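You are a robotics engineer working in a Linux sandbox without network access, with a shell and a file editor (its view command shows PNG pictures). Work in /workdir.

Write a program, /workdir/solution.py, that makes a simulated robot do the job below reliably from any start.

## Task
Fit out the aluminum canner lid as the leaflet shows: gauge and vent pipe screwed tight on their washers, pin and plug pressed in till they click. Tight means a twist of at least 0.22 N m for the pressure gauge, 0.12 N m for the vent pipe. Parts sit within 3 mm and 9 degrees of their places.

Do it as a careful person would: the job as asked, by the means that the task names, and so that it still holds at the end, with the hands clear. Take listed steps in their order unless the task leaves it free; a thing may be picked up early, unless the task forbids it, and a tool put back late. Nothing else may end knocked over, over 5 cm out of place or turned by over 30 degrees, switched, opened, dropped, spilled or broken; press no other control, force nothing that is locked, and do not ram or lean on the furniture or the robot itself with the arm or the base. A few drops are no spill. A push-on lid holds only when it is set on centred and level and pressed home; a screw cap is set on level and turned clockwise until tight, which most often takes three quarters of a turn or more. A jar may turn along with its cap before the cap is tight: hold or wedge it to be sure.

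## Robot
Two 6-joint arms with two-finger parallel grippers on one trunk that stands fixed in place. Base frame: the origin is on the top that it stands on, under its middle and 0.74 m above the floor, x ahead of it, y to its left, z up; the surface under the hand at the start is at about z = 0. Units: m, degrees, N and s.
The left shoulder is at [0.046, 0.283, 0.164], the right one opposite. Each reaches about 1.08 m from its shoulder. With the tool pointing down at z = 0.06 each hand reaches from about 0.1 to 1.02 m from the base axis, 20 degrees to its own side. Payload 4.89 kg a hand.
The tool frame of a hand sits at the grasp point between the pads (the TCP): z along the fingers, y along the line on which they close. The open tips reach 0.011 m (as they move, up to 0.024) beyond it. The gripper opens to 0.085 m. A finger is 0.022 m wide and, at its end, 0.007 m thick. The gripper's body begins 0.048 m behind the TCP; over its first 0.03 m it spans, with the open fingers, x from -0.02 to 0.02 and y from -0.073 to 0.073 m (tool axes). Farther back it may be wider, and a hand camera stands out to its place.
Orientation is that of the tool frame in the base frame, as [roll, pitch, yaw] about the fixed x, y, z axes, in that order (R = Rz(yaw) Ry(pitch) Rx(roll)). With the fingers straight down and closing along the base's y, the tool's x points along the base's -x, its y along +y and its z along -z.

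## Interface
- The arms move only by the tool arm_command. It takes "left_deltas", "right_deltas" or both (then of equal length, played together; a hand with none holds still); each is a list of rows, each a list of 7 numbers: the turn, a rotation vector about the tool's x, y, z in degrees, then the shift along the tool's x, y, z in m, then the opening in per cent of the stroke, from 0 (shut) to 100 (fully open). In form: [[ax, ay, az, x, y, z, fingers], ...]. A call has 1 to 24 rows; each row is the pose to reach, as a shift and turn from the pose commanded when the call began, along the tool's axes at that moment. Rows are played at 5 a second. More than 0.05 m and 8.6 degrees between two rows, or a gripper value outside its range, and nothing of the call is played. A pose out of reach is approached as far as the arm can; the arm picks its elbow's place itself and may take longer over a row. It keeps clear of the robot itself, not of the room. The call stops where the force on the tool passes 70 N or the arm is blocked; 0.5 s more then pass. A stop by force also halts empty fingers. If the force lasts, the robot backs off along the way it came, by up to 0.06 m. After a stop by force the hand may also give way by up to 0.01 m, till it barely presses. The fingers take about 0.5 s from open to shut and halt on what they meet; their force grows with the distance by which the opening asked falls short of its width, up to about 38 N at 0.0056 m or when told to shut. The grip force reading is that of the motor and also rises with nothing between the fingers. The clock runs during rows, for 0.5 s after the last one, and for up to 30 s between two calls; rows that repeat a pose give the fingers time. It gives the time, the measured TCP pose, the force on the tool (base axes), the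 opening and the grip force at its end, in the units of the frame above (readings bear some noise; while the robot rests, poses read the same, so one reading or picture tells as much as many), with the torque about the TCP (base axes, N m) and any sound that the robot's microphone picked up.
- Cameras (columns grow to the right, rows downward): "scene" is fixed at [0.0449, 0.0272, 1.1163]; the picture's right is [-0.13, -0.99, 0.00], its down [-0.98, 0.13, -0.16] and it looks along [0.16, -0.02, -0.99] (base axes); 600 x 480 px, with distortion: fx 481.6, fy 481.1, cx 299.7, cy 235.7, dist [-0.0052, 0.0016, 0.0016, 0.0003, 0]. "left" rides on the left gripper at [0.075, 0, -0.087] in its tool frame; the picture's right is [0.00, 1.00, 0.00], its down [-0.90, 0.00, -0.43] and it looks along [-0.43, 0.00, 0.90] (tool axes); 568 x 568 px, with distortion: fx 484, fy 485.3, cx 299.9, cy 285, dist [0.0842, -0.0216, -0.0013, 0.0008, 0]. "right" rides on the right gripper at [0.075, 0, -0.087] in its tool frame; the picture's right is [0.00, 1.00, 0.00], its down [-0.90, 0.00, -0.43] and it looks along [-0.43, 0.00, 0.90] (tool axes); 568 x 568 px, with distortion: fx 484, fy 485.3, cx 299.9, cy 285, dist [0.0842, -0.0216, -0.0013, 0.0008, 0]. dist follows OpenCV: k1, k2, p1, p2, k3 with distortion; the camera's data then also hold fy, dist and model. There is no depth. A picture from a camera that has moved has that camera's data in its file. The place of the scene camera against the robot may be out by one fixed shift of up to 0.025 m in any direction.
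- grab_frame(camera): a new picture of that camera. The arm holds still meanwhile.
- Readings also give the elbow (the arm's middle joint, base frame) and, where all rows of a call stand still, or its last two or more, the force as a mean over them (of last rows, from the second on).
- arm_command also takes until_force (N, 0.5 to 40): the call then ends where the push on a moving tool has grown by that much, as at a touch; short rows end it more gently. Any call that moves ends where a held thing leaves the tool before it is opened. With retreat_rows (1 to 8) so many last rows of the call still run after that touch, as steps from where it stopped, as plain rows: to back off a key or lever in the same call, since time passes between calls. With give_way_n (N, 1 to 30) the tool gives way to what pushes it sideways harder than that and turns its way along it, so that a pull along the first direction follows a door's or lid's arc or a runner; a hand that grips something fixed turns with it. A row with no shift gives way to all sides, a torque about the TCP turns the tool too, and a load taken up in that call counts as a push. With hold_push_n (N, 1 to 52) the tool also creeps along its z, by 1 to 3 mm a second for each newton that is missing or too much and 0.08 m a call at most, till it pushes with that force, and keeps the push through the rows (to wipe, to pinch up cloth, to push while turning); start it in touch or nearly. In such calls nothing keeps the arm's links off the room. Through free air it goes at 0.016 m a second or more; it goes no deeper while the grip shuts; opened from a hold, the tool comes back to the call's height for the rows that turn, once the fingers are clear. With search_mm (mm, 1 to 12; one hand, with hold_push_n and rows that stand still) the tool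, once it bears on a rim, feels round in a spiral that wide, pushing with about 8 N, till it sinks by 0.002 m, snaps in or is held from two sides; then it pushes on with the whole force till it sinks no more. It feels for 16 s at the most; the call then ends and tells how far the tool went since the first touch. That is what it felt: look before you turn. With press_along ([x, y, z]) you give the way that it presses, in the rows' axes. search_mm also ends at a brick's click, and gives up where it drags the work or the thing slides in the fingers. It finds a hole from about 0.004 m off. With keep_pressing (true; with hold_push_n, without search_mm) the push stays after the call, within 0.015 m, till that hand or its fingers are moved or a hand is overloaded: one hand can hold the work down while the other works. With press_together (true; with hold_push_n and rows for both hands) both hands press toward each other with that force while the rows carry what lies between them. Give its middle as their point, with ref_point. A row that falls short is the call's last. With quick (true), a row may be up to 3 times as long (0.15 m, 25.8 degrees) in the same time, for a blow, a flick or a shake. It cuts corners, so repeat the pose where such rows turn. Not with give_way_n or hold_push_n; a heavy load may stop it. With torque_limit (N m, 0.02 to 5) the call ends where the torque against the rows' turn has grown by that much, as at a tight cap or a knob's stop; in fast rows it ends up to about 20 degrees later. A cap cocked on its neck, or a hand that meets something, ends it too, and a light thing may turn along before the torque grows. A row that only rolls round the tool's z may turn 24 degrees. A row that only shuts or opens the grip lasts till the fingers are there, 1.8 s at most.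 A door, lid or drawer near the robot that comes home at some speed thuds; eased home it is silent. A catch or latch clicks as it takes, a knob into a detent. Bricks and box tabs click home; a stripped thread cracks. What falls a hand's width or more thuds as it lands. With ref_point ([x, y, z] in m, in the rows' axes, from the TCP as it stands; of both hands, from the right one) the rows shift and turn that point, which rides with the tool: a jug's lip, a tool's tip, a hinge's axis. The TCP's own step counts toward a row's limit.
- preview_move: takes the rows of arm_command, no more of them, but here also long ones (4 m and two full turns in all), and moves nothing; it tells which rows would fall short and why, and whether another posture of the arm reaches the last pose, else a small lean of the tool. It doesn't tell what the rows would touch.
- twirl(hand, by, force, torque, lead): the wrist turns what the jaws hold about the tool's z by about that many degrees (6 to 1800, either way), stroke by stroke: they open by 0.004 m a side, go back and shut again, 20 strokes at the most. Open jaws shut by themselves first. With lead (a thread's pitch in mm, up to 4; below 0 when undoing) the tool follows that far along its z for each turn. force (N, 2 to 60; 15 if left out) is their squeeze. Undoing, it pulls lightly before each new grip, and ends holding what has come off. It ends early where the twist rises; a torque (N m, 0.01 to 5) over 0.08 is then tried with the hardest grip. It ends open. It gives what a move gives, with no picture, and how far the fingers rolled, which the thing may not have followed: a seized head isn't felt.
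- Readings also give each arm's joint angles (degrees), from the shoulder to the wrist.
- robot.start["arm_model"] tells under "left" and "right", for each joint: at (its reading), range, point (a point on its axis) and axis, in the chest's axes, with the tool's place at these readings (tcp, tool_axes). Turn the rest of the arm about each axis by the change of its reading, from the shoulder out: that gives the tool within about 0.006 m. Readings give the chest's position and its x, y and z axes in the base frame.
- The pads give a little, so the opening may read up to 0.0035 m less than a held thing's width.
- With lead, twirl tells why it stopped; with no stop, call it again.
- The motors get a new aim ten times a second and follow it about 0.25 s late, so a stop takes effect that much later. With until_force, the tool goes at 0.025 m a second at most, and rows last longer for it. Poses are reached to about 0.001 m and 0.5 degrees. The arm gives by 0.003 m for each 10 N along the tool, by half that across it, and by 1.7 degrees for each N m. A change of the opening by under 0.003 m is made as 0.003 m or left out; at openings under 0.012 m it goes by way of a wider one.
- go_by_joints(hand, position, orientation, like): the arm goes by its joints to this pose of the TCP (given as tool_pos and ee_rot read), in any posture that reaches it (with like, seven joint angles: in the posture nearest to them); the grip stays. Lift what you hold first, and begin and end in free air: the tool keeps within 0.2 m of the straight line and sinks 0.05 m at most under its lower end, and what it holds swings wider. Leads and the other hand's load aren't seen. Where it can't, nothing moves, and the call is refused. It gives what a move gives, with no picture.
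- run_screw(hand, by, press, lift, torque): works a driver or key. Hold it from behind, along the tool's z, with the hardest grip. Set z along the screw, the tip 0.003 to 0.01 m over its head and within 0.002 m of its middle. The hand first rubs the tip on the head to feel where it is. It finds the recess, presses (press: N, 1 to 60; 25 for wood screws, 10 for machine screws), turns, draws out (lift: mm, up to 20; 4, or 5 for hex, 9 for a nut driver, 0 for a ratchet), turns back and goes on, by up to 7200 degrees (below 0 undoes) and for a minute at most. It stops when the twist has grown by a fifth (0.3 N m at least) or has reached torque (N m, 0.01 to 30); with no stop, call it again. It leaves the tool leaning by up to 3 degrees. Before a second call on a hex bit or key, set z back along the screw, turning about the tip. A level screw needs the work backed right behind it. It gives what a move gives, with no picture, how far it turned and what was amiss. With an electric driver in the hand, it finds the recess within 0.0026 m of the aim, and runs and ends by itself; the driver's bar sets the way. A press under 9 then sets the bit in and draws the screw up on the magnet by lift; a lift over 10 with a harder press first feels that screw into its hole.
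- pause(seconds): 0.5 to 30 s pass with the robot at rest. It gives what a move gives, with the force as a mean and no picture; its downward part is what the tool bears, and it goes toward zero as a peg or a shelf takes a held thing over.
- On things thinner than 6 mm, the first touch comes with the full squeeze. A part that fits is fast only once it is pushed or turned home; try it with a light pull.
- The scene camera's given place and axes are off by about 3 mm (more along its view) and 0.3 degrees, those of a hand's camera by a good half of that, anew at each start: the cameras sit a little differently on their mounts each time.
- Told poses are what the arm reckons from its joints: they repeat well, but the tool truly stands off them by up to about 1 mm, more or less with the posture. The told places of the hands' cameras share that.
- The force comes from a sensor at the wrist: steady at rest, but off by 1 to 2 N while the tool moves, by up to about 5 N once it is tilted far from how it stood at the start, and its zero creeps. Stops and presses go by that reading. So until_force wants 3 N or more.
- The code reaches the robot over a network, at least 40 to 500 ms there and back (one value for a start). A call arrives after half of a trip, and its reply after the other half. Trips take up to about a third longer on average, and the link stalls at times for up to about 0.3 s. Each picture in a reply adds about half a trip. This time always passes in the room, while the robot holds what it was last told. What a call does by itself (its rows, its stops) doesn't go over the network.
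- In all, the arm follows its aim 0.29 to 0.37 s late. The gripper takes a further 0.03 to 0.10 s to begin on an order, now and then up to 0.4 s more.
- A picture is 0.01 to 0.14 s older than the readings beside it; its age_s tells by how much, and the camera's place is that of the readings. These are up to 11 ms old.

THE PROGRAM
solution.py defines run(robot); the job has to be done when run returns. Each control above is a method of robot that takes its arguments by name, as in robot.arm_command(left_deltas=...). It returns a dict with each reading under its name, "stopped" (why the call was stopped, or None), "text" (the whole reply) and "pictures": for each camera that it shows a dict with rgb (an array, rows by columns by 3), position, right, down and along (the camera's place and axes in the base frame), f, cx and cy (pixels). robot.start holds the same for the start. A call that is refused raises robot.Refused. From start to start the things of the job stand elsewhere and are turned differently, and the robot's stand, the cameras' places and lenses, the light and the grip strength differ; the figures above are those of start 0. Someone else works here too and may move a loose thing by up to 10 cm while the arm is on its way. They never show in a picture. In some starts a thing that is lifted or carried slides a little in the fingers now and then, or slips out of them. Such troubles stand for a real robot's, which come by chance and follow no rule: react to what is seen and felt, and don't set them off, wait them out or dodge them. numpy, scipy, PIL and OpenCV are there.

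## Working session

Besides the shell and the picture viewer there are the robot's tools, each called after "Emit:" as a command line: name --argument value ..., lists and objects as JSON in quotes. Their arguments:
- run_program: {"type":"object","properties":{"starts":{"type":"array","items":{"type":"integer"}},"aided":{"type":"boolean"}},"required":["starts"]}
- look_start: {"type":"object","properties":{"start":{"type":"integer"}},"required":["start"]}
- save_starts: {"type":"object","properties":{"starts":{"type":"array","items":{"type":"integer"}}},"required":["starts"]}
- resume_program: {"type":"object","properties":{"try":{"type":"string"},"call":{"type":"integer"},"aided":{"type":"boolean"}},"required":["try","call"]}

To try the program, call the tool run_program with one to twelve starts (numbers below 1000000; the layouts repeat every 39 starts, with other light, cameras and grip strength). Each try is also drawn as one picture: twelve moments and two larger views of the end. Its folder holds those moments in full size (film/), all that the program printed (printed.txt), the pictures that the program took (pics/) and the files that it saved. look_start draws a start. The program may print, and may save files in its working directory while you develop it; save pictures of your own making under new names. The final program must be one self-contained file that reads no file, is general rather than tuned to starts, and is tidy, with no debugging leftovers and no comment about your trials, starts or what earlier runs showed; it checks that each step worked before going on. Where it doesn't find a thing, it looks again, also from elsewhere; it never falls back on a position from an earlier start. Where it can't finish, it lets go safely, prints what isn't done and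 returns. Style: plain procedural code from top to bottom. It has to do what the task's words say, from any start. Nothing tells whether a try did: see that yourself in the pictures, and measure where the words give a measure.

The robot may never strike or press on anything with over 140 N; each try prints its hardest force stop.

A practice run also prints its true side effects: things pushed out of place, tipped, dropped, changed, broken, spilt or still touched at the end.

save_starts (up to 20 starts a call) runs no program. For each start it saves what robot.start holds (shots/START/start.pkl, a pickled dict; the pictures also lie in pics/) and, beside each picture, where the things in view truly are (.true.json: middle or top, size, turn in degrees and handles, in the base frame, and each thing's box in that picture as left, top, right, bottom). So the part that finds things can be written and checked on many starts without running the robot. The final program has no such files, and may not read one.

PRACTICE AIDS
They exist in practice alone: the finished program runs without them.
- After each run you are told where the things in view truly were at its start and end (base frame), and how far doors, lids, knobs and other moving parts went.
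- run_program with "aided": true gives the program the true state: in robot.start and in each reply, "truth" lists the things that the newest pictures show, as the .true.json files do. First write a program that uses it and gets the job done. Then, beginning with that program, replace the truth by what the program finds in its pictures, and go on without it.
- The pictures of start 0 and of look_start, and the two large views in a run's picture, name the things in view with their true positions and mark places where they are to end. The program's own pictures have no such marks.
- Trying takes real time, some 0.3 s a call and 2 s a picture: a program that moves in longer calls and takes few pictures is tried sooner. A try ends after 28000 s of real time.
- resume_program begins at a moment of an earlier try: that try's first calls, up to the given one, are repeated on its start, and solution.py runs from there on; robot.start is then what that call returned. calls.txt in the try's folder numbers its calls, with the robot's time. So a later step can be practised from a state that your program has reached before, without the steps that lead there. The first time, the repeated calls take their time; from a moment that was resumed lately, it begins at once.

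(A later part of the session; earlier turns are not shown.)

```bash
cd /workdir && cat src/h_world.py src/i_look.py
```

```text
# ---------------------------------------------------------------- what stands where

LID_TOP, LID_RADIUS, HANDLE_TOP, BLOCK_TOP, BAR_TOP = 0.030, 0.135, 0.024, 0.018, 0.026
BARS = {"blue washer": "bar 1", "red washer": "bar 2"}
PARTS = ("plug", "pin", "blue washer", "red washer", "vent", "gauge", "regulator", "ring 1", "ring 2")
LIKELY, SURE = 0.5, {"vent": 0.55, "regulator": 0.55}
# The material that gives a thing away, and the size in mm of the patch that it makes.
TELLTALES = {"pin": ("gold", 14), "plug": ("black", 20), "vent": ("gold", 16), "gauge": ("steel", 42),
             "ring": ("steel", 36), "regulator": ("black", 16), "red washer": ("red", 24), "blue washer": ("blue", 20),
             "block": ("wood", 80)}


def kind_of(name):
    return name.rstrip(" 12")


def middle(name, pose=None):
    return place(pose or cell["things"][name], middle_of(kind_of(name)))


def solids_of(kind, pose):
    """Boxes and cylinders that fill a thing."""
    solids = []
    for material, points, normals in SHAPES[kind]:
        size, centre = np.ptp(points, axis=0), (points.min(axis=0) + points.max(axis=0)) / 2
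        if normals is None:
            solids.append(box(compose(pose, (centre, np.eye(3))), *size))
        elif abs(size[0] - size[1]) > MM:
            solids.append(cylinder(compose(pose, (centre, turn("x", 90))), size[0] / 2, size[1]))
        elif material != "gap":
            solids.append(cylinder(compose(pose, (centre, np.eye(3))), size[0] / 2, size[2]))
    return solids


def lid_solids():
    """The lid's body, its handles and the rims round the washers' recesses."""
    if cell["lid"] is None:
        return []
    body = cylinder(shifted(cell["lid"], LID_TOP / 2 * UP), LID_RADIUS, LID_TOP)
    handles = box(shifted(cell["lid"], HANDLE_TOP / 2 * UP), 0.336, 0.08, HANDLE_TOP)
    rims = [cylinder((place(cell["lid"], np.array(LID_HOLES[hole][:3]) * MM), np.eye(3)), radius, 0.005)
            for hole, radius in (("gauge", 0.017), ("vent", 0.014))]
    return [body, handles, *rims]


def leaflet_solids():
    """The leaflet with some room round it, least at its foot; till it has been seen, the whole back of the table."""
    if "leaflet" not in cell["things"]:
        return [box((np.array([0.7, 0, 0.135]), np.eye(3)), 0.36, 0.9, 0.27)]
    sheet = compose(cell["things"]["leaflet"], SHEET)
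    return [box(compose(sheet, (np.array([0, 0, -0.044]), np.eye(3))), 0.345, 0.44, 0.1),
            box(compose(sheet, (np.array([0.03, 0, -0.04]), np.eye(3))), 0.285, 0.46, 0.11)]


def wall_solids():
    """The wall, which may begin right behind the leaflet, and bounds to both sides, where others work."""
    back = max(0.7, cell["things"]["leaflet"][0][0] + 0.1) if "leaflet" in cell["things"] else 0.7
    return [box((np.array(centre), np.eye(3)), 2, 2, 2) for centre in ([back + 1, 0, 0], [0, 2.12, 0], [0, -2.12, 0])]


def known_solids(without=()):
    """Everything on and round the table, but for what a hand holds."""
    solids = lid_solids() + leaflet_solids() + wall_solids()
    for name, pose in cell["things"].items():
        if name not in (*without, cell["held"], "leaflet"):
            solids += solids_of(kind_of(name), pose)
    return solids


def load_balls(hand):
    """Balls that fill what a hand holds, in the tool's axes."""
    if cell["held"] is None or cell["holder"] != hand:
        return None
    balls = []
    for (centre, axes), (radius, half) in solids_of(kind_of(cell["held"]), cell["in hand"]):
        size = min(radius, half)
        steps = np.linspace(-1, 1, 5)[:, None] * (half - size) * axes[:, 2]
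        rim = [axes @ direction(angle) * (radius - size) for angle in range(0, 360, 45)]
        balls += [np.r_[centre + step, size] for step in (steps if half > radius else rim)]
    return np.array(balls)


def clutter_height():
    return 0.085 if "leaflet" not in cell["things"] else max([0.05] + [
        place(pose, points_of(kind_of(name)))[:, 2].max() for name, pose in cell["things"].items()
        if name in PARTS and name not in cell["fitted"] and name != cell["held"]])


def support(point):
    """The spot under a point on which a thing would rest: on the lid, its handles, a block, a bar or the table."""
    carriers = lid_solids()[:2] + [solids_of(kind_of(name), pose)[0] for name, pose in cell["things"].items()
                                   if kind_of(name) in ("block", "bar")]
    tops = [centre[2] + half[-1] for (centre, axes), half in carriers
            if distance_to(((centre, axes), half), np.r_[point[:2], centre[2]]) < 0]
    return np.r_[point[:2], round(max(tops, default=0.0), 4)]


def robot_solids():
    """The trunk and the feet of both arms."""
    feet = [cylinder((cell["base"][hand] * [1, 1, 0.7], np.eye(3)), 0.072, 0.23) for hand in HANDS]
    return trunk_solids() + feet


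def in_line_of_sight(eye, points, solids):
    """For rows of points, whether no solid lies between them and the eye."""
    rays = eye + np.linspace(0, 1, 40)[:, None, None] * (np.atleast_2d(points) - eye)
    return np.all([distance_to(solid, rays).min(axis=0) > 0.004 for solid in solids], axis=0)


def screens():
    return robot_solids() + (leaflet_solids() if "leaflet" in cell["things"] else [])


def shown_in(view, points):
    """For rows of points, whether the view has them in plain sight."""
    pixels = project(view, np.atleast_2d(points))
    columns, rows = np.clip(pixels, 0, np.array(view["rgb"].shape[1::-1]) - 1).astype(int).T
    return (hidden_in(view)[rows, columns] == 0) & in_line_of_sight(camera_of(view)[0], points, screens())


def cues_at(point):
    """On the lid and right beside it, steel is told by its edges, not by its colour. So is black on the lid's handles."""
    near = any(distance_to(solid, point * [1, 1, 0]) < 0.015 for solid in lid_solids()[:2])
    return dict.fromkeys(["steel"] * near + ["black"] * int(support(point)[2] == HANDLE_TOP), "edges")


def blobs(view, material, size, centre, half):
    """Points near centre round which a view shows a patch of a material, about this size."""
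    pitch = size / 10
    values = overhead(view, colour_maps(view)[material], centre, half + size, pitch)
    contrast = cv2.GaussianBlur(values, (0, 0), 4) - cv2.GaussianBlur(values, (0, 0), 10)
    rows, columns = np.nonzero((contrast > 0.3) & (contrast == cv2.dilate(contrast, np.ones((25, 25)))))
    order = np.argsort(-contrast[rows, columns])
    points = centre + np.stack([columns - len(values) // 2, rows - len(values) // 2, 0 * rows], axis=1)[order] * pitch
    return points[shown_in(view, points)][:8] if len(points) else []


def leads(view, kind, centre, half):
    """Points at which a view may show a thing.

    On the lid a gauge gives itself away by its brass and a ring not at all; nor does the plug on a handle.
    """
    material, size = TELLTALES[kind]
    blends = {"steel": LID_TOP, "black": HANDLE_TOP}.get(material)
    points = [point for point in blobs(view, material, size * MM, centre, half) if support(point)[2] != blends]
    if kind == "gauge":
        points += list(blobs(view, "gold", 20 * MM, centre, half))
    if kind in ("ring", "plug", "regulator"):
        grid = itertools.product((-0.09, -0.03, 0.03, 0.09), repeat=2) if kind == "ring" else ((-0.15, 0), (0.15, 0))
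        grid = place(cell["lid"], [(x, y, blends) for x, y in grid])
        points += list(grid[shown_in(view, grid) & (np.abs(grid - centre).max(axis=1) < half)])
    return points


def sightings(views, kind, centre=np.array([0.35, 0, 0]), half=0.72):
    """Likeness and pose wherever the views show something like a thing of this kind, the likeliest first."""
    rough, reach = [], 0.06 if kind == "ring" else 0.012 + 0.6 * span_of(kind)
    for view in views:
        for point in leads(view, kind, np.r_[centre[:2], 0.02], half):
            spot, cues = support(point) * [1, 1, kind != "block"], cues_at(point)
            if kind in BARS and spot[2] == BLOCK_TOP and BARS[kind] not in cell["things"]:
                spot[2] = BAR_TOP
            fits = scan(view, kind, spot, 0.035 if spot[2] in (LID_TOP, HANDLE_TOP) else reach, cues)
            rough += [(score, pose, view, cues) for score, pose in fits
                      if ("black" in cues) == ("black" in cues_at(middle(kind, pose)))]
    found = []
    for score, pose, view, cues in sorted(rough, key=lambda entry: -entry[0]):
        repeats = sum(norm(middle(kind, pose) - middle(kind, other)) < 0.025 for _, other in found)
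        if score > 0.25 and len(found) < 10 and repeats < 2:
            found.append(refine([view], kind, pose, level_motions(kind, pose), cues, fineness=35))
    return sorted(found, key=lambda entry: -entry[0])


def see_seated(views, kind, pose):
    """The likeness and pose of a part that sits on the lid near a pose."""
    return refine(views, "seated " + kind, pose, np.eye(6)[:2], {"steel": None})


def see_leaflet(views):
    """The likeness and pose of the leaflet, from the three views that show most of it. It stands clear of the lid."""
    rough = [entry for view in views for y in (-0.25, 0, 0.25)
             for entry in scan(view, "leaflet", np.array([0.6, y, 0]), 0.14, {})]
    fits, span = [], span_of("leaflet")
    for _, pose in sorted(rough, key=lambda entry: -entry[0])[:8]:
        sights = [window(view, "leaflet", middle("leaflet", pose), 2 * span, span / 40, {}) for view in views]
        best = [views[i] for i in np.argsort([likeness([sight], "leaflet", pose) for sight in sights])[-3:]]
        score, pose = refine(best, "leaflet", pose, level_motions("leaflet", pose), {}, fineness=40)
        foot = place(compose(pose, SHEET), np.linspace([-0.164, -0.2, 0], [-0.164, 0.2, 0], 9))
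        if all(distance_to(solid, foot).min() > 0 for solid in lid_solids()[:1]):
            fits.append((score, pose))
    return max(fits, key=lambda entry: entry[0], default=(0, None))


# ---------------------------------------------------------------- looking round

# Survey views for the left hand (mirrored for the right one): the point looked at, heading and lean.
SURVEYS = ([((0.47, 0.40), 0, -10), ((0.45, 0.02), 0, -10), ((0.17, 0.14), -90, -15), ((0.12, -0.28), -90, 10)],
           [((0.36, 0.52), 60, -15), ((0.62, 0.30), -40, 0), ((0.30, -0.12), -60, -25), ((0.03, -0.2), -120, 10),
            ((0.22, -0.48), -90, 25)])


def viewing_pose(point, distance, yaw, lean):
    """The tool pose that has a point in the middle of the hand camera's picture, or above what the hand holds."""
    axes = tool_axes(yaw, lean)
    return point - axes @ (CAMERA_PLACE + distance * CAMERA_AXES @ [0, -0.28 if cell["held"] else 0, 1]), axes


def survey_views(plan):
    views = []
    for hand in sorted(HANDS, key=lambda hand: np.abs(joints_of(hand) - PARKED).max() < 5):
        cell["opening"][hand] = STROKE
        for (x, y), yaw, lean in plan:
            side = mirror(hand)[1]
            try:
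                travel(hand, viewing_pose(np.array([x, y * side, 0]), 0.46, yaw * side, lean))
                views.append(snap(hand))
            except Setback as trouble:
                print("Skipped a view:", trouble)
    return views


def look_at(point, earlier=(), distance=0.2, hands=HANDS, without=(), along=None):
    """A close view of a point, from well aside of the earlier ones, or as nearly along a level line as may be."""
    poses = [viewing_pose(point, distance, yaw, lean) for lean in (0, -12, 12, -25, 25, 38) for yaw in range(0, 360, 15)]
    eyes = np.array([place(pose, CAMERA_PLACE) for pose in poses])
    solids, best = known_solids(), (np.inf, None, None)
    costs = np.array([angle_between(pose[1][:, 2], -UP) / 25 for pose in poses])
    blinds = known_solids(without) + robot_solids()
    costs += [4 * (not in_line_of_sight(eye, point + 0.1 * (eye - point), blinds)[0]) for eye in eyes]
    for view in earlier:
        costs += [max(0, 46 - angle_between(eye - point, camera_of(view)[0] - point)) / 8 for eye in eyes]
    if along is not None:
        costs += 8 * np.maximum(0.6 - np.abs((eyes - point) @ along) / distance, 0)
    for hand in hands:
        joints = inverse(hand, *map(np.array, zip(*poses)))
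        free = clearance(hand, joints, STROKE, solids, load_balls(hand)) > 0.008
        total = np.where(free, costs + cell["glare"][hand] + np.abs(joints - joints_of(hand)).max(axis=1) / 150, np.inf)
        best = min(best, (total.min(), hand, poses[total.argmin()]), key=lambda entry: entry[0])
    if best[1] is None:
        raise Setback("there is no way to look there")
    if load_balls(best[1]) is None:
        cell["opening"][best[1]] = STROKE
    travel(best[1], best[2])
    return snap(best[1])


def set_lid(pose):
    """Notes where the lid is, and with it the parts on it."""
    cell["lid"] = pose
    for name, seat in cell["fitted"].items():
        cell["things"][name] = compose(pose, seat)


def taken(kind, pose, name):
    """Whether a sighting is of something else that is known. The washers are not mistaken for each other."""
    point = middle(kind, pose)
    for other in set(cell["things"]) & set(PARTS) - {name, cell["held"], *(BARS if name in BARS else ())}:
        known = kind_of(other), cell["things"][other]
        touching = any(distance_to(solid, point) < 0.003 for solid in solids_of(*known))
        if touching or norm((middle(other) - point)[:2]) < 0.016:
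            return True
        for mine, theirs in itertools.product(SHAPES[kind], SHAPES[known[0]]):
            apart = place(pose, mine[1].mean(axis=0)) - place(known[1], theirs[1].mean(axis=0))
            if mine[0] == theirs[0] and norm(apart[:2]) < 0.013:
                return True
    return False


def note_parts(views, names, **where):
    """Gives each of these parts the likeliest sighting that no other thing accounts for, or else the place that it had."""
    found = [(score - (0, 0.15, 0.22)[len(cues_at(middle(kind, pose)))], kind, pose)
             for kind in sorted({kind_of(name) for name in names}) for score, pose in sightings(views, kind, **where)]
    before = {name: cell["things"].pop(name) for name in names if name in cell["things"]}
    for score, kind, pose in sorted(found, key=lambda entry: -entry[0]):
        wanted = [name for name in names if kind_of(name) == kind and name not in cell["things"]]
        doubted = any(other == kind and norm(point - middle(kind, pose)) < 0.02 for other, point in cell["false"])
        if wanted and score > 0.45 and not doubted and not taken(kind, pose, wanted[0]):
            cell["things"][wanted[0]] = pose
    for name, pose in before.items():
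        if name not in cell["things"] and not taken(kind_of(name), pose, name):
            cell["things"][name] = pose


def note_furniture(views):
    """Finds the lid and the leaflet."""
    lids = [see_lid(view, np.array([0.35, 0]), 0.33) for view in views]
    pose, _ = max(lids, key=lambda entry: len(entry[1]), default=(None, {}))
    if pose:
        set_lid(pose)
    score, pose = see_leaflet(views)
    if score > 0.3:
        cell["things"]["leaflet"] = pose


def sockets_in(views, block):
    """The widest holes of a block, in its own axes, if a thread fits them. A bright light makes all holes look smaller."""
    top, holes = block[0] + BLOCK_TOP * UP, []
    spots = [(place(invert(block), point), size) for view in views if shown_in(view, top)[0]
             for point, size in dark_spots(view, top, 0.1) if size > 0.008]
    spots = [(point, size) for point, size in spots if abs(point[0]) < 0.075 and abs(point[1]) < 0.02]
    while spots:
        same = [spot for spot in spots if norm(spot[0] - spots[0][0]) < 0.008]
        spots = [spot for spot in spots if norm(spot[0] - same[0][0]) >= 0.008]
        holes.append((np.mean([point for point, _ in same], axis=0), np.median([size for _, size in same])))
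    least = max([0.0096] + [0.89 * size for _, size in holes if size < 0.0125])
    return [point for point, size in holes if least < size < 0.0125]


def note_blocks(views):
    """Finds the blocks and the holes in them that take a thread. The bars of a block that has moved are forgotten."""
    found = []
    for score, pose in sightings(views, "block"):
        if score > 0.45 and all(norm(pose[0] - other[0]) > 0.055 for other in found):
            found.append(pose)
    before = [cell["things"].pop(name) for name in ("block 1", "block 2") if name in cell["things"]]
    unmoved = [pose[0] for pose in before if any(norm(pose[0] - other[0]) < 0.008 for other in found)]
    for bar in set(BARS.values()) & set(cell["things"]):
        if all(norm(middle(bar) - centre) > 0.07 for centre in unmoved):
            del cell["things"][bar]
    cell["holes"] = []
    for name, pose in zip(("block 1", "block 2"), found):
        cell["things"][name] = pose
        cell["holes"] += [(name, point) for point in sockets_in(views, pose)]


def note_bars():
    """A washer that lies well above a block has a bar under it, across the block; one that lies lower has none."""
    things = cell["things"]
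    for (washer, bar), block in itertools.product(BARS.items(), ("block 1", "block 2")):
        if washer in things and block in things:
            along, across, height = place(invert(things[block]), things[washer][0])
            if abs(along) < 0.085 and abs(across) < 0.03 and height > BAR_TOP - MM:
                things[bar] = place(things[block], [along, 0, BLOCK_TOP]), things[block][1]
                things[washer] = things[washer][0], things[block][1]
            elif bar in things and distance_to(solids_of("bar", things[bar])[0], middle(washer)) < 0:
                del things[bar]


def take_stock(views):
    """Finds everything that is not yet on the lid."""
    note_blocks(views)
    note_parts(views, [name for name in PARTS if name not in cell["fitted"]])
    note_bars()


def look_round(thorough=False):
    views = survey_views(SURVEYS[0] + SURVEYS[1] * thorough)
    note_furniture(views)
    take_stock(views)


def face_forward(pose):
    """The standing gauge's pose, turned so that its printed face looks along its -y."""
    centre = place(pose, DIAL_CENTRE)
    view = look_at(centre, without=["gauge"], along=pose[1][:, 1])
    side = np.sign((camera_of(view)[0] - centre) @ pose[1][:, 1])
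    x, z = np.meshgrid(*[np.arange(-20, 20, 0.4)] * 2)
    pixels = project(view, place(pose, np.stack([x, 0 * x + 11.5 * side, z + 43], axis=2) * MM))
    grey = cv2.remap(view["rgb"].mean(axis=2), pixels.astype(np.float32), None, cv2.INTER_LINEAR)
    strokes = grey < 0.8 * cv2.morphologyEx(cv2.GaussianBlur(grey, (0, 0), 0.7), cv2.MORPH_CLOSE, disc(9))
    printed = strokes[np.hypot(x, z) < 19].mean() > 0.04
    print('  face',side,round(strokes[np.hypot(x, z) < 19].mean(),3),round((camera_of(view)[0] - centre) @ pose[1][:, 1]/0.2,2)); cv2.imwrite(f"face{cell['robot'].n}.png",np.uint8(np.hstack([grey,strokes*255]))[::-1]) #D
    return pose if printed == (side < 0) else (pose[0], pose[1] @ turn("z", 180))


def tipping_motions(kind, pose):
    """Shifts along all three axes, and the turns that change a thing's looks."""
    axes = pose[1].T if kind == "gauge" else np.array([np.cross(UP, pose[1][:, 2]), UP])
    axes = np.eye(3)[:2] if norm(axes[0]) < 0.1 else axes
    return np.vstack([np.eye(6)[:3], np.c_[0 * axes, axes * 0.1 / span_of(kind)]])


def measure(views, kind, point):
    """The likeness and pose of a thing near a point: at rest on what is under it, or else leaning on something."""
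    cues, spots = cues_at(point), [support(point)]
    if kind in BARS and spots[0][2] in (BLOCK_TOP, BAR_TOP):
        spots = [np.r_[point[:2], top] for top in (BLOCK_TOP, BAR_TOP)]
    rough = [pose for view in views for spot in spots for _, pose in scan(view, kind, spot, 0.025, cues)]
    fits = [refine(views, kind, pose, level_motions(kind, pose), cues) for pose in rough]
    fits.sort(key=lambda entry: -entry[0])
    score, pose = fits[0]
    leaning = [refine(views, kind, pose, tipping_motions(kind, pose), cues, 2e-4)]
    if leaning[0][0] < 0.7:
        for _, start in fits[:2]:
            _, start = refine(views, kind, start, tipping_motions(kind, start), cues, 2e-5, 30, widely=True)
            leaning.append(refine(views, kind, start, tipping_motions(kind, start), cues, 2e-4))
    best = max(leaning, key=lambda entry: entry[0])
    print('  inspect', kind, round(score,2), round(best[0],2), middle(kind,pose)*1e3, (middle(kind,best[1])-middle(kind,pose))*1e3, round(angle_between(pose[1][:,2],UP)), round(angle_between(pose[1][:,2],best[1][1][:,2]),1), *cues) #D
    return best if best[0] > score + (0.05 if cues else 0.11) else (score, pose)


def inspect(name, point):
    """Looks at a point from two sides; the likeness and pose of the part there."""
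    kind, views = kind_of(name), [look_at(point, without=[name])]
    if max([score for score, _ in scan(views[0], kind, support(point), 0.025, cues_at(point))], default=0) < 0.3:
        return 0.0, None
    views.append(look_at(point, views, without=[name]))
    missing = [other for other in PARTS if other not in cell["things"]]
    if missing:
        note_parts(views, missing, centre=point, half=0.1)
    return measure(views, kind, point)


def locate(name):
    """Finds a loose part exactly: where it was last seen, or else after looking all round again."""
    for attempt in range(5):
        if name in cell["things"]:
            point = middle(name)
            score, pose = inspect(name, point)
            pose and terr(name,pose) #D
            if score > max(LIKELY, SURE.get(kind_of(name), 0.68) - 0.05 * attempt) and not taken(kind_of(name), pose, name):
                cell["things"][name] = pose
                return note_bars()
            del cell["things"][name]
            if attempt and score < LIKELY:
                cell["false"].append((kind_of(name), point))
        print('  survey for',name) #D
        look_round(thorough=attempt > 0)
    cell["false"] = []
    raise Setback(f"the {name} is not to be found")
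```

```bash
cd /workdir && cat src/j_hands.py src/k_take.py
```

```text
# ---------------------------------------------------------------- planning grasps

# Where the pads meet a part: the ends of that line and the width there in mm, and the turns about its axis that will do.
ANY_SPIN, ALONG_BAR = range(0, 360, 15), (70, 90, 110, 250, 270, 290)
GRIPS = {"pin": ((0, 0, 0), (0, 0, 11), 17, ANY_SPIN), "plug": ((0, 0, 0), (0, 0, 8), 22, ANY_SPIN),
         "vent": ((0, 0, 18), (0, 0, 35), 6.5, ANY_SPIN), "gauge": ((0, -10, 43), (0, 10, 43), 54, (0, 180)),
         "regulator": ((0, 0, 10), (0, 0, 27), 19.5, ANY_SPIN), "ring": ((0, 0, 1), (0, 0, 9), 40, ANY_SPIN),
         "red washer": ((0, 0, 0), (0, 0, 3), 26, ANY_SPIN), "blue washer": ((0, 0, 0), (0, 0, 3), 20, ANY_SPIN)}
SCREWING_GRIPS = {"vent": ((0, 0, 0), (0, 0, 11), 17.3, range(30, 360, 60)),
                  "gauge": ((0, 0, 46), (0, 0, 66), 23, (90, 270))}
HEXAGON = (0, 0, 0), (0, 0, 11), 19, ANY_SPIN
# The lowest level on a part, in mm, that the fingers may come to, since it is wider below.
LOWEST = {"vent": 13, "regulator": 6}
PAD_HALF_WIDTH = 0.011
HOVER = 0.06
YAWS = range(0, 360, 15)


def backed(pose, distance):
    """A tool pose drawn back along the fingers."""
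    return shifted(pose, -distance * pose[1][:, 2])


def rolled(pose, angle):
    """A tool pose turned about the fingers, clockwise as seen from behind."""
    return pose[0], pose[1] @ turn("z", angle)


def floor_under(pose, height):
    """A level in the base frame, as an upward direction and a height in a part's own axes."""
    return pose[1][2], height - pose[0][2]


def walls_beside(name, pose, room):
    """The sides of what stands close to a part, with some room before them, in the same form as floors."""
    point, walls = middle(name, pose), []
    for solid in known_solids([name]):
        gap, *probes = distance_to(solid, point + np.vstack([np.zeros(3), MM * np.eye(3)]))
        away = (np.array(probes) - gap) / MM
        if 0 < gap < 0.02 and away[2] < 0.9:
            walls.append((away @ pose[1], away @ (point - pose[0]) - gap + room))
    return walls


def hold_on(grip_line, axes, floors):
    """How good the best grip with these tool axes is, and its tool pose on the part; the tips stay above the floors."""
    first, last, width = (np.array(value) * MM for value in grip_line[:3])
    line = (np.linspace(first, last, 7) - (first + last) / 2) @ axes
    across, depth = (grid.ravel() for grid in np.meshgrid(np.arange(-10, 10.1, 0.5) * MM, np.arange(-4, 16, 0.25) * MM))
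    cover = np.minimum(PAD_HALF_WIDTH - np.abs(line[:, :1] - across), depth - line[:, 2:])
    worth = np.clip(cover / (0.1 * width + 0.002) + 0.3, 0, 1.3).mean(axis=0) - np.abs(across) - 0.5 * depth
    tips = (first + last) / 2 + np.outer(across, axes[:, 0]) + np.outer(depth, axes[:, 2])
    for up, lowest in floors:
        worth[tips @ up - PAD_HALF_WIDTH * abs(axes[:, 0] @ up) - (width / 2 + 0.007) * abs(axes[:, 1] @ up) < lowest] = -1
    best = worth.argmax()
    return worth[best], (tips[best] - tip_reach(width) * axes[:, 2], axes)


def ease_of(hand, tools, opening, spot, without=()):
    """For tool poses over a spot: how freely the hand gets there and away, or -inf where it does not."""
    solids = [(shifted(pose, -0.006 * UP), half) if distance_to((pose, half), spot - MM * UP) < 0 else (pose, half)
              for pose, half in known_solids(without)]
    positions, axes = map(np.array, zip(*tools))
    joints = inverse(hand, positions, axes)
    gaps = clearance(hand, joints, opening, solids)
    for back, up in ((0.012, 0), (0.03, 0), (HOVER, 0), (0, 0.02), (0, HOVER)):
        free = gaps > MM
        if free.any():
            way = inverse(hand, positions[free] - back * axes[free, :, 2] + up * UP, axes[free])
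            gaps[free] = np.minimum(gaps[free], clearance(hand, way, opening, solids))
    strain = np.sum(((joints[:, [2, 4, 5]] - [100, 90, 0]) / [110, 120, 400]) ** 2, axis=1)
    return np.where(gaps > MM, 150 * np.minimum(gaps, 0.008) - strain, -np.inf)


def grip_styles(kind, goal):
    """Grip lines, each with the tool's axes on the part, the floors for the finger tips and a handicap.

    Without a goal, it is the grip for screwing. A part that is only laid elsewhere may also be taken end to end.
    """
    if not goal:
        return [(SCREWING_GRIPS[kind], tool_axes(90), [(UP, 1.5 * MM)], 0)]
    floors = [(UP, LOWEST[kind] * MM)] if kind in LOWEST else []
    styles = [(GRIPS[kind], turn("y", skew) @ tool_axes(90, pitch), floors, abs(skew) / 40)
              for pitch in range(-170, 181, 10) for skew in (range(-60, 61, 15) if kind == "gauge" else [0])]
    if kind in ("pin", "plug", "vent") and abs(goal[1][2, 2]) < 0.1:
        ends = middle_of(kind) / MM, middle_of(kind) / MM, np.ptp(points_of(kind)[:, 2]) / MM, ANY_SPIN
        styles += [(ends, turn("z", spin) @ turn("x", 90), [], 1) for spin in ANY_SPIN]
        styles += [(HEXAGON, tool_axes(90, pitch), [], 0.5) for pitch in range(-170, 181, 10) if kind == "vent"]
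    return [style for style in styles if (goal[1] @ style[1])[2, 2] < -0.15]


def missed_before(tool, opening):
    """Whether fingers that stood much like this have failed to get hold."""
    return any(norm(tool[0] - other[0]) < 0.008 and abs(opening - width) < MM
               and np.abs(np.sum(tool[1] * other[1], axis=0)).min() > 0.93 for other, width in cell["missed"])


def grasps(name, pose, goal, walls=()):
    """The ways to take a part so that it can be set down like the goal pose, the best first."""
    kind, spot, holds = kind_of(name), support(middle(name, pose)), []
    gap = -0.01 * MM if "washer" in kind else 1.5 * MM
    ground = support(middle(name, goal))[2] if goal else None
    # On the table a part is let go a little early, so there the tips may reach farther down it.
    ground = [floor_under(goal, ground + gap if ground else -MM)] if goal else []
    for grip_line, canonical, floors, handicap in grip_styles(kind, goal):
        for spin in ALONG_BAR if kind in BARS and spot[2] == BAR_TOP else grip_line[3]:
            about = np.zeros(3), turn("z", spin)
            turned = compose(pose, about)
            axes = turned[1] @ canonical
            if abs(axes[2, 1]) < (0.2 if kind == "gauge" else 0.135) and axes[2, 2] < -0.15:
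                bounds = [floor_under(turned, spot[2] + gap)] + [(away @ about[1], level) for away, level in walls]
                worth, hold = hold_on(grip_line, canonical, floors + ground + bounds)
                if worth > 0.3:
                    leans = np.array([angle_between(way[:, 2], -UP) for way in (axes, (goal or pose)[1] @ canonical)])
                    holds.append({"worth": 1.5 * worth - np.sum(leans / 50 + (leans / 150) ** 2) - handicap,
                                  "width": grip_line[2] * MM, "hold": compose(about, hold),
                                  "later": hold if goal else compose(about, hold)})
    found = []
    cell["things"][name], known = pose, cell["things"].get(name)
    for hand, room, width in itertools.product(HANDS, (0.006, 0.003), {hold["width"] for hold in holds}):
        opening, alike = max(width + 2 * room, 0.013), [hold for hold in holds if hold["width"] == width]
        tools = [compose(pose, hold["hold"]) for hold in alike]
        eases = ease_of(hand, tools, opening, spot) + 20 * room - cell["glare"][hand] / 2
        found += [{**hold, "worth": hold["worth"] + ease, "hand": hand, "opening": opening}
                  for hold, tool, ease in zip(alike, tools, eases) if ease > -np.inf and not missed_before(tool, opening)]
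    cell["things"][name] = known
    return sorted(found, key=lambda grasp: -grasp["worth"])


def best_setting(name, hand, hold, width, goals):
    """Of the goal poses for a part, the one that a hand with this hold reaches most freely, and how freely."""
    tools = [shifted(compose(goal, hold), 0.004 * UP) for goal in goals]
    ease = ease_of(hand, tools, width + 0.01, support(goals[0][0]), [name])
    return ease.max(), goals[ease.argmax()]


def plan_transfer(name, pose, goals, screwing=False):
    """A grasp and a goal that go together, or None."""
    best, settings, like = (-np.inf, None), {}, None if screwing else goals[0]
    for grasp in grasps(name, pose, like) or [grasp for room in (0.002, 0.006) if walls_beside(name, pose, room)
                                              for grasp in grasps(name, pose, like, walls_beside(name, pose, room))]:
        key = grasp["hand"], grasp["later"][1].tobytes()
        if key not in settings and (len(settings) < 12 or best[1] is None and len(settings) < 40):
            settings[key] = best_setting(name, grasp["hand"], grasp["later"], grasp["width"], goals)
            worth, goal = grasp["worth"] + settings[key][0], settings[key][1]
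            best = max(best, (worth, ({**grasp, "worth": worth}, goal)), key=lambda entry: entry[0])
    return best[1]


def free_spots(name):
    """Open places on the table, the best first."""
    grid = np.array([(x, y, 0.0) for x in np.arange(0.25, 0.62, 0.025) for y in np.arange(-0.5, 0.51, 0.025)])
    solids = known_solids([name]) + robot_solids()
    room = np.min([distance_to(solid, grid + 0.012 * UP) for solid in solids], axis=0)
    aside = np.linalg.norm(grid - middle(name), axis=1)
    worth, spots = np.minimum(room, 0.11) - 0.04 * aside - 0.15 * np.abs(grid[:, 0] - 0.42), []
    for _ in range(10):
        spots.append(grid[worth.argmax()])
        worth[np.linalg.norm(grid - spots[-1], axis=1) < 0.12] = -1
    return spots


def socket_goals(name):
    """Poses in which a part stands in a free hole of a block; the gauge keeps out of the shoulders' sweep."""
    holes = [place(cell["things"][block], point) for block, point in cell["holes"]]
    others = [solid for other in PARTS if other != name and other in cell["things"]
              for solid in solids_of(kind_of(other), cell["things"][other])]
    holes = [hole for hole in holes if all(distance_to(solid, hole + 0.005 * UP) > 0.015 for solid in others)]
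    if name == "gauge":
        holes = [hole for hole in holes if all(norm((hole - base)[:2]) > 0.225 for base in cell["base"].values())]
    if not holes:
        cell["holes"] = []
        raise Setback(f"there is no hole to stand the {name} in")
    return [(hole, turn("z", yaw)) for hole in holes for yaw in YAWS]


def plan_staging(name, goals):
    """A grasp and a pose on the open table from which, if may be, the part can be brought to one of the goals; or None."""
    kind, pose, best = kind_of(name), cell["things"][name], (-np.inf, None)
    tilts = [sign * tilt for tilt in RESTS[kind] for sign in (1, -1)
             if 45 < tilt < 135 or sign > 0 and kind not in SCREWING_GRIPS]
    for (rank, spot), tilt, yaw in itertools.product(enumerate(free_spots(name)), tilts, range(0, 360, 45)):
        if best[0] > 0.4 or rank > 2 and best[1]:
            break
        staged = resting(kind, spot, yaw, tilt)
        plan = plan_transfer(name, pose, [staged])
        if plan:
            sequel = plan_transfer(name, staged, goals)
            best = max(best, (sequel[0]["worth"] if sequel else plan[0]["worth"] - 20, plan), key=lambda entry: entry[0])
    return best[1]


# ---------------------------------------------------------------- taking and putting down

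SQUEEZE = 0.009
# Where a part is tried that has not gone in: mm in the plane of the pads and across it.
TRIAL_OFFSETS = [(2, 0), (-2, 0), (0, 1.5), (0, -1.5), (4, 0), (-4, 0), (0, 3), (0, -3), (6, 0), (-6, 0),
                 (2, 3), (-2, -3), (2, -3), (-2, 3)]


def still_held():
    return cell["held"] is not None and width_of(cell["holder"]) > cell["opening"][cell["holder"]] + 0.003


def check_grip():
    if cell["held"] and abs(width_of(cell["holder"]) - cell["grip width"]) > 0.002:
        raise Setback(f"the {cell['held']} has " + ("slipped in the fingers" if still_held() else "dropped"))


def approach(hand, goal, step=0.002):
    """Moves toward a tool pose till the tool bears on something; how far it then is from that pose.

    A touch that is felt in motion counts only if a small further push meets resistance, too.
    """
    free, way = force_on(hand), goal[0] - cell["aim"][hand][0]
    way = way / norm(way)
    for _ in range(8):
        if not glide(hand, goal, step, until_force=3.5)["stopped"]:
            break
        touch = pose_of(hand)[0], goal[1]
        play(hand, [shifted(touch, 1.5 * MM * way)] * 2)
        push = force_on(hand) - free
        print('     touch',round((goal[0]-touch[0])@way*1e3,1),'push',push,'moved',round((pose_of(hand)[0]-touch[0])@way*1e3,1)) #D
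        if push @ way < -2 and (pose_of(hand)[0] - touch[0]) @ way < 1.2 * MM:
            play(hand, [touch] * 2)
            return float((goal[0] - touch[0]) @ way)
    return float((goal[0] - pose_of(hand)[0]) @ way)


def pick(name, grasp):
    """Takes a part, after a last look at it from just above."""
    hand, hold, width = grasp["hand"], grasp["hold"], grasp["width"]
    kind, pose = kind_of(name), cell["things"][name]
    tool, cell["opening"][hand] = compose(pose, hold), grasp["opening"]
    travel(hand, backed(tool, HOVER))
    score, seen = refine([snap(hand)], kind, pose, level_motions(kind, pose), cues_at(middle(name)))
    print('  pick', name, hand, round(score,2), (middle(name, seen) - middle(name))*1e3, 'lean', round(angle_between(compose(pose, hold)[1][:,2],-UP)), 'open', round(grasp['opening'],3), 'worth', round(grasp['worth'],2)); terr(name,seen) #D
    if score < 0.25 or norm(middle(name, seen) - middle(name)) > 0.005:
        cell["missed"].append((tool, grasp["opening"]))
        raise Setback(f"the {name} is no longer where it was")
    settle(hand, backed(tool, 0.03))
    if "washer" in kind:
        # The tips feel for the ground beside a washer, unless it is propped up or lies on a recess's rim.
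        propped = pose[0][2] > support(pose[0])[2] + MM
        on_rim = any(distance_to(rim, pose[0]) < 0.004 for rim in lid_solids()[2:])
        glide(hand, backed(tool, 0.004))
        there = approach(hand, backed(tool, 0.001 if propped else 0.0025 if on_rim else -0.004), 0.001) < 0.007
    else:
        there = approach(hand, tool, 0.005) < 0.002
    rep(hand,f'  at {(pose_of(hand)[0]-tool[0])*1e3}') #D
    if "out of reach" in cell["now"]["text"]:
        cell["blocked"][hand].append(joints_of(hand))
    reached = grip(hand, width - SQUEEZE) if there else 0
    for _ in range(3 if kind == "vent" and width > 0.01 else 0):
        if reached > width + 0.6 * MM:
            grip(hand, grasp["opening"])
            tool = rolled(tool, 20)
            glide(hand, tool)
            reached = grip(hand, width - SQUEEZE)
    rep(hand, '  gripped') #D
    if not width - 0.004 < reached < width + 0.003:
        cell["missed"].append((compose(pose, hold), grasp["opening"]))
        grip(hand, grasp["opening"])
        settle(hand, backed(tool, HOVER), 0.01)
        raise Setback(f"the fingers missed the {name}")
    cell.update({"held": name, "holder": hand, "in hand": invert(grasp["later"]), "grip width": reached, "missed": []})
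    cell["taken as"] = compose(tool, cell["in hand"])[1]
    trh('gripped') #D
    for _ in range(3):
        if not glide(hand, shifted(tool, HOVER * UP), 0.01)["stopped"]:
            break
    trh('lifted') #D
    check_grip()


def let_go(hand):
    """Opens the fingers and draws the hand back."""
    if cell["held"]:
        cell["things"][cell["held"]] = compose(pose_of(hand), cell["in hand"])
    grip(hand, max(width_of(hand), cell["grip width"] + 0.011))
    cell["held"] = None
    learn_aim(hand)
    settle(hand, backed(cell["aim"][hand], HOVER), 0.01)


def push_down(hand, free, most):
    """Pushes straight down, harder with each step, till a click is heard or the push has grown to most."""
    for _ in range(25):
        if cell["clicked"] or force_on(hand)[2] - free > most:
            break
        play(hand, [shifted(cell["aim"][hand], -1.5 * MM * UP)] * 2)
        rep(hand,'    press') #D


def level_axes(tool):
    """Two level directions: in the plane of a tool's pads, and across it."""
    yaw = heading(tool[1][:, 1])
    return direction(yaw - 90), direction(yaw)


def next_trial(shortfalls, enough):
    """Where to try next: at the deepest landing if that will do, beside it if it stands out, or else farther out."""
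    deepest = min(shortfalls, key=shortfalls.get)
    if shortfalls[deepest] < enough:
        return deepest
    funnel = shortfalls[deepest] < max(shortfalls.values()) - 1.5 * MM
    beside = [(deepest[0] + a, deepest[1] + b) for a, b in TRIAL_OFFSETS[:4] if funnel]
    return next((offset for offset in beside + TRIAL_OFFSETS if offset not in shortfalls), deepest)


def insert(tool, depth, slack, push=0):
    """Lowers the held part into or over what takes it, till it is within slack of a tool pose that lies this deep.

    Where it lands on the rim, it is tried a little aside, mostly in the plane of the pads, where it may have slid.
    A rim that is met too soon tells how far it has slid down. Returns the upward force that the tool read in free air.
    """
    hand, (along, across) = cell["holder"], level_axes(tool)
    travel(hand, shifted(tool, (depth + 0.025) * UP))
    (a, b), shortfalls, slid = (0, 0), {}, 0.0
    for _ in TRIAL_OFFSETS:
        trial = shifted(tool, (a * along + b * across) * MM)
        settle(hand, shifted(trial, (depth + slid + 0.009) * UP))
        check_grip()
        free = force_on(hand)[2]
        if approach(hand, shifted(trial, -0.005 * UP)) < MM and cell["held"] in SCREWING_GRIPS:
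            raise Setback(f"the {cell['held']} meets nothing where it should")
        if push:
            push_down(hand, free, push)
        rep(hand,f'  insert {a} {b} short {(pose_of(hand)[0][2] - tool[0][2])*1e3:.1f}'); trh() #D
        check_grip()
        shortfalls[a, b] = pose_of(hand)[0][2] - tool[0][2]
        if cell["clicked"] or shortfalls[a, b] < slack + slid:
            return free
        slid = 0.0 if push else max(slid, shortfalls[a, b] - depth - MM)
        a, b = next_trial(shortfalls, slack + slid)
        glide(hand, shifted(trial, (depth + slid + 0.011) * UP))
    raise Setback(f"the {cell['held']} does not go in")


def peek(tool, target, earlier=()):
    """A steep view from near a tool pose, aside of earlier ones, that shows the target past the fingers and their load."""
    hand, load = cell["holder"], solids_of(kind_of(cell["held"]), cell["in hand"])
    ring, (along, across) = target + 0.011 * np.array([direction(angle) for angle in range(0, 360, 60)]), level_axes(tool)
    shifts = [up * UP + a * along + b * across for up in (0.03, 0.05, 0.08, 0.11)
              for a in (0, -0.02, 0.02, -0.04, 0.04, -0.07, 0.07) for b in (0, -0.04, 0.04, -0.07, 0.07)]
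    trials, width = [], width_of(hand)
    for shift, tip in itertools.product(shifts, (0, -20, 20, -40, 40)):
        trial = {**cell["last view"], "hand": hand, "tool": (tool[0] + shift, tool[1] @ turn("y", tip)), "width": width}
        eye = camera_of(trial)[0]
        repeats = sum(norm(eye - camera_of(view)[0]) < 0.04 for view in earlier)
        trials.append((norm(shift) + abs(tip) / 600 + max(angle_between(eye - target, UP) - 38, 0) / 120 + repeats, trial))
    for _, trial in sorted(trials, key=lambda entry: entry[0]):
        blinds = [(compose(trial["tool"], pose), half) for pose, half in load]
        blinds += solids_of("gauge", cell["things"]["gauge"]) if "gauge" in cell["fitted"] else []
        if (np.abs(project(trial, ring) - 284).max() < 250 and shown_in(trial, ring).all()
                and in_line_of_sight(camera_of(trial)[0], ring, blinds).all()
                and clearance(hand, inverse(hand, *trial["tool"]), width, known_solids(), load_balls(hand))[0] > 0.008):
            print('  peek', (trial['tool'][0]-tool[0])*1e3, round(swing_between(trial['tool'],tool)), 'steep', round(angle_between(camera_of(trial)[0]-target,UP))) #D
            travel(hand, trial["tool"])
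            check_grip()
            view = snap(hand)
            trh('peek') #D
            return view
    raise Setback("there is no way to see where the part goes")


def hole_near(view, point, reach):
    """The middle of the hole that a view shows within reach of a point, or None."""
    spots = [spot for spot, size in dark_spots(view, point, reach + 0.017) if size > 0.007 and norm(spot - point) < reach]
    return spots[0] if spots else None


def note_roll(view):
    """Corrects the pose of a gauge that is held by its rim by how far it has rolled, which its brass stem shows."""
    facing = {**view, "tool": (np.zeros(3), tool_axes(0, 40))}
    pose = compose(facing["tool"], cell["in hand"])
    lever = np.radians(middle("gauge", pose) - place(pose, DIAL_CENTRE)) / MM
    motions = np.array([np.r_[np.cross(axis, lever), axis] for axis in (pose[1][:, 1], facing["tool"][1][:, 1])])
    score, seen = refine([facing], "gauge", pose, motions, {"steel": None}, 2e-4, 150)
    roll = turn("y", Rotation.from_matrix(pose[1].T @ seen[1]).as_rotvec(degrees=True)[1])
    print('  roll',round(score,2),Rotation.from_matrix(pose[1].T @ seen[1]).as_rotvec(degrees=True)) #D
    if score > 0.6:
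        cell["in hand"] = compose(cell["in hand"], (DIAL_CENTRE - roll @ DIAL_CENTRE, roll))


def stand_in_block(goal):
    """Stands the held part in a block's hole."""
    name, hand, hold = cell["held"], cell["holder"], invert(cell["in hand"])
    hole = hole_near(peek(compose(goal, hold), goal[0]), goal[0], 0.012)
    if hole is None:
        cell["holes"] = []
        raise Setback("the block's hole is not where it was")
    print('  hole',(hole-goal[0])*1e3) #D
    block = min((other for other, _ in cell["holes"]), key=lambda other: norm(middle(other) - hole))
    cell["things"][block] = shifted(cell["things"][block], hole - goal[0])
    if name == "gauge":
        travel(hand, compose((hole + 0.035 * UP, goal[1]), hold))
        note_roll(snap(hand))
    insert(compose((hole, goal[1]), invert(cell["in hand"])), 0.011, 0.0065)
    let_go(hand)
    cell["things"][name] = hole, goal[1]


def lay_down(goal):
    """Lets the held part go just above the table."""
    name, hand = cell["held"], cell["holder"]
    tool = compose(goal, invert(cell["in hand"]))
    travel(hand, shifted(tool, 0.04 * UP))
    check_grip()
    approach(hand, shifted(tool, 0.003 * UP), 0.004)
    let_go(hand)
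    cell["things"][name] = goal


def put_aside():
    """Puts the held part on an open spot that its hand reaches, the same way up as it was taken."""
    name, hand, hold = cell["held"], cell["holder"], invert(cell["in hand"])
    cell["grip width"], settings = width_of(hand), []
    for spot in free_spots(name):
        position = spot - (points_of(kind_of(name)) @ cell["taken as"][2]).min() * UP
        goals = [(position, turn("z", yaw) @ cell["taken as"]) for yaw in YAWS]
        settings.append(best_setting(name, hand, hold, width_of(hand), goals))
        if settings[-1][0] > 0.4:
            break
    lay_down(max(settings, key=lambda entry: entry[0])[1])


def drag_out(name):
    """Sets the shut finger tips on a part that cannot be gripped where it lies, and draws it toward the open."""
    centre, spot, cell["missed"] = middle(name), support(middle(name)), []
    top = np.r_[centre[:2], place(cell["things"][name], points_of(kind_of(name)))[:, 2].max()]
    walls = [solid for solid in known_solids([name]) + robot_solids() if distance_to(solid, spot - MM * UP) > 0]
    ways = np.array([0.035 * direction(yaw) for yaw in YAWS])
    way = ways[np.min([distance_to(wall, centre + ways) for wall in walls], axis=0).argmax()]
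    tools = [backed((top, tool_axes(yaw, lean)), tip_reach(0) + 0.002) for yaw in YAWS for lean in (0, -20, 20, 40)]
    eases = np.array([sum(ease_of(hand, [shifted(tool, shift) for tool in tools], 0, spot, [name]) for shift in (0, way))
                      for hand in HANDS]) - [angle_between(tool[1][:, 2], -UP) / 10 for tool in tools]
    if eases.max() == -np.inf:
        raise Setback(f"the {name} cannot be reached")
    hand, tool = HANDS[eases.max(axis=1).argmax()], tools[eases.max(axis=0).argmax()]
    cell["opening"][hand] = 0
    travel(hand, shifted(tool, 0.03 * UP))
    free = force_on(hand)[2]
    if approach(hand, shifted(tool, centre - top - 0.003 * UP)) > MM:
        push_down(hand, free, 4)
        glide(hand, shifted(cell["aim"][hand], way), 0.004)
        cell["things"][name] = shifted(cell["things"][name], way / 2)
    rep(hand,'  dragged'); terr(name,cell['things'][name]) #D
    settle(hand, shifted(cell["aim"][hand], HOVER * UP), 0.01)


def fetch(name):
    """Ends with a part held so that it can be seated; on the way it may be turned and put down again.

    A threaded part is first stood in a block, to be gripped from above. So is the pin if turning it has not helped.
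    """
    threaded = name in SCREWING_GRIPS
    for attempt in range(8):
        by_block, elusive = threaded or name == "pin" and attempt > 1, len(cell["missed"]) > 2
        if by_block and not cell["holes"]:
            look_round()
        locate(name)
        pose = cell["things"][name]
        if pose[1][2, 2] > 0.98 if threaded else not elusive:
            pose = cell["things"][name] = face_forward(pose) if name == "gauge" else pose
            plan = plan_transfer(name, pose, seat_goals(name), screwing=threaded)
            if plan:
                return pick(name, plan[0])
        goals = socket_goals(name) if by_block else seat_goals(name)
        direct = by_block and plan_transfer(name, pose, goals)
        plan = not elusive and (direct or plan_staging(name, goals))
        print('  plan',name,'block' if direct else 'staged' if plan else 'drag') #D
        if plan:
            pick(name, plan[0])
            (stand_in_block if direct else lay_down)(plan[1])
        else:
            drag_out(name)
    raise Setback(f"the {name} cannot be got into the right grip")
```

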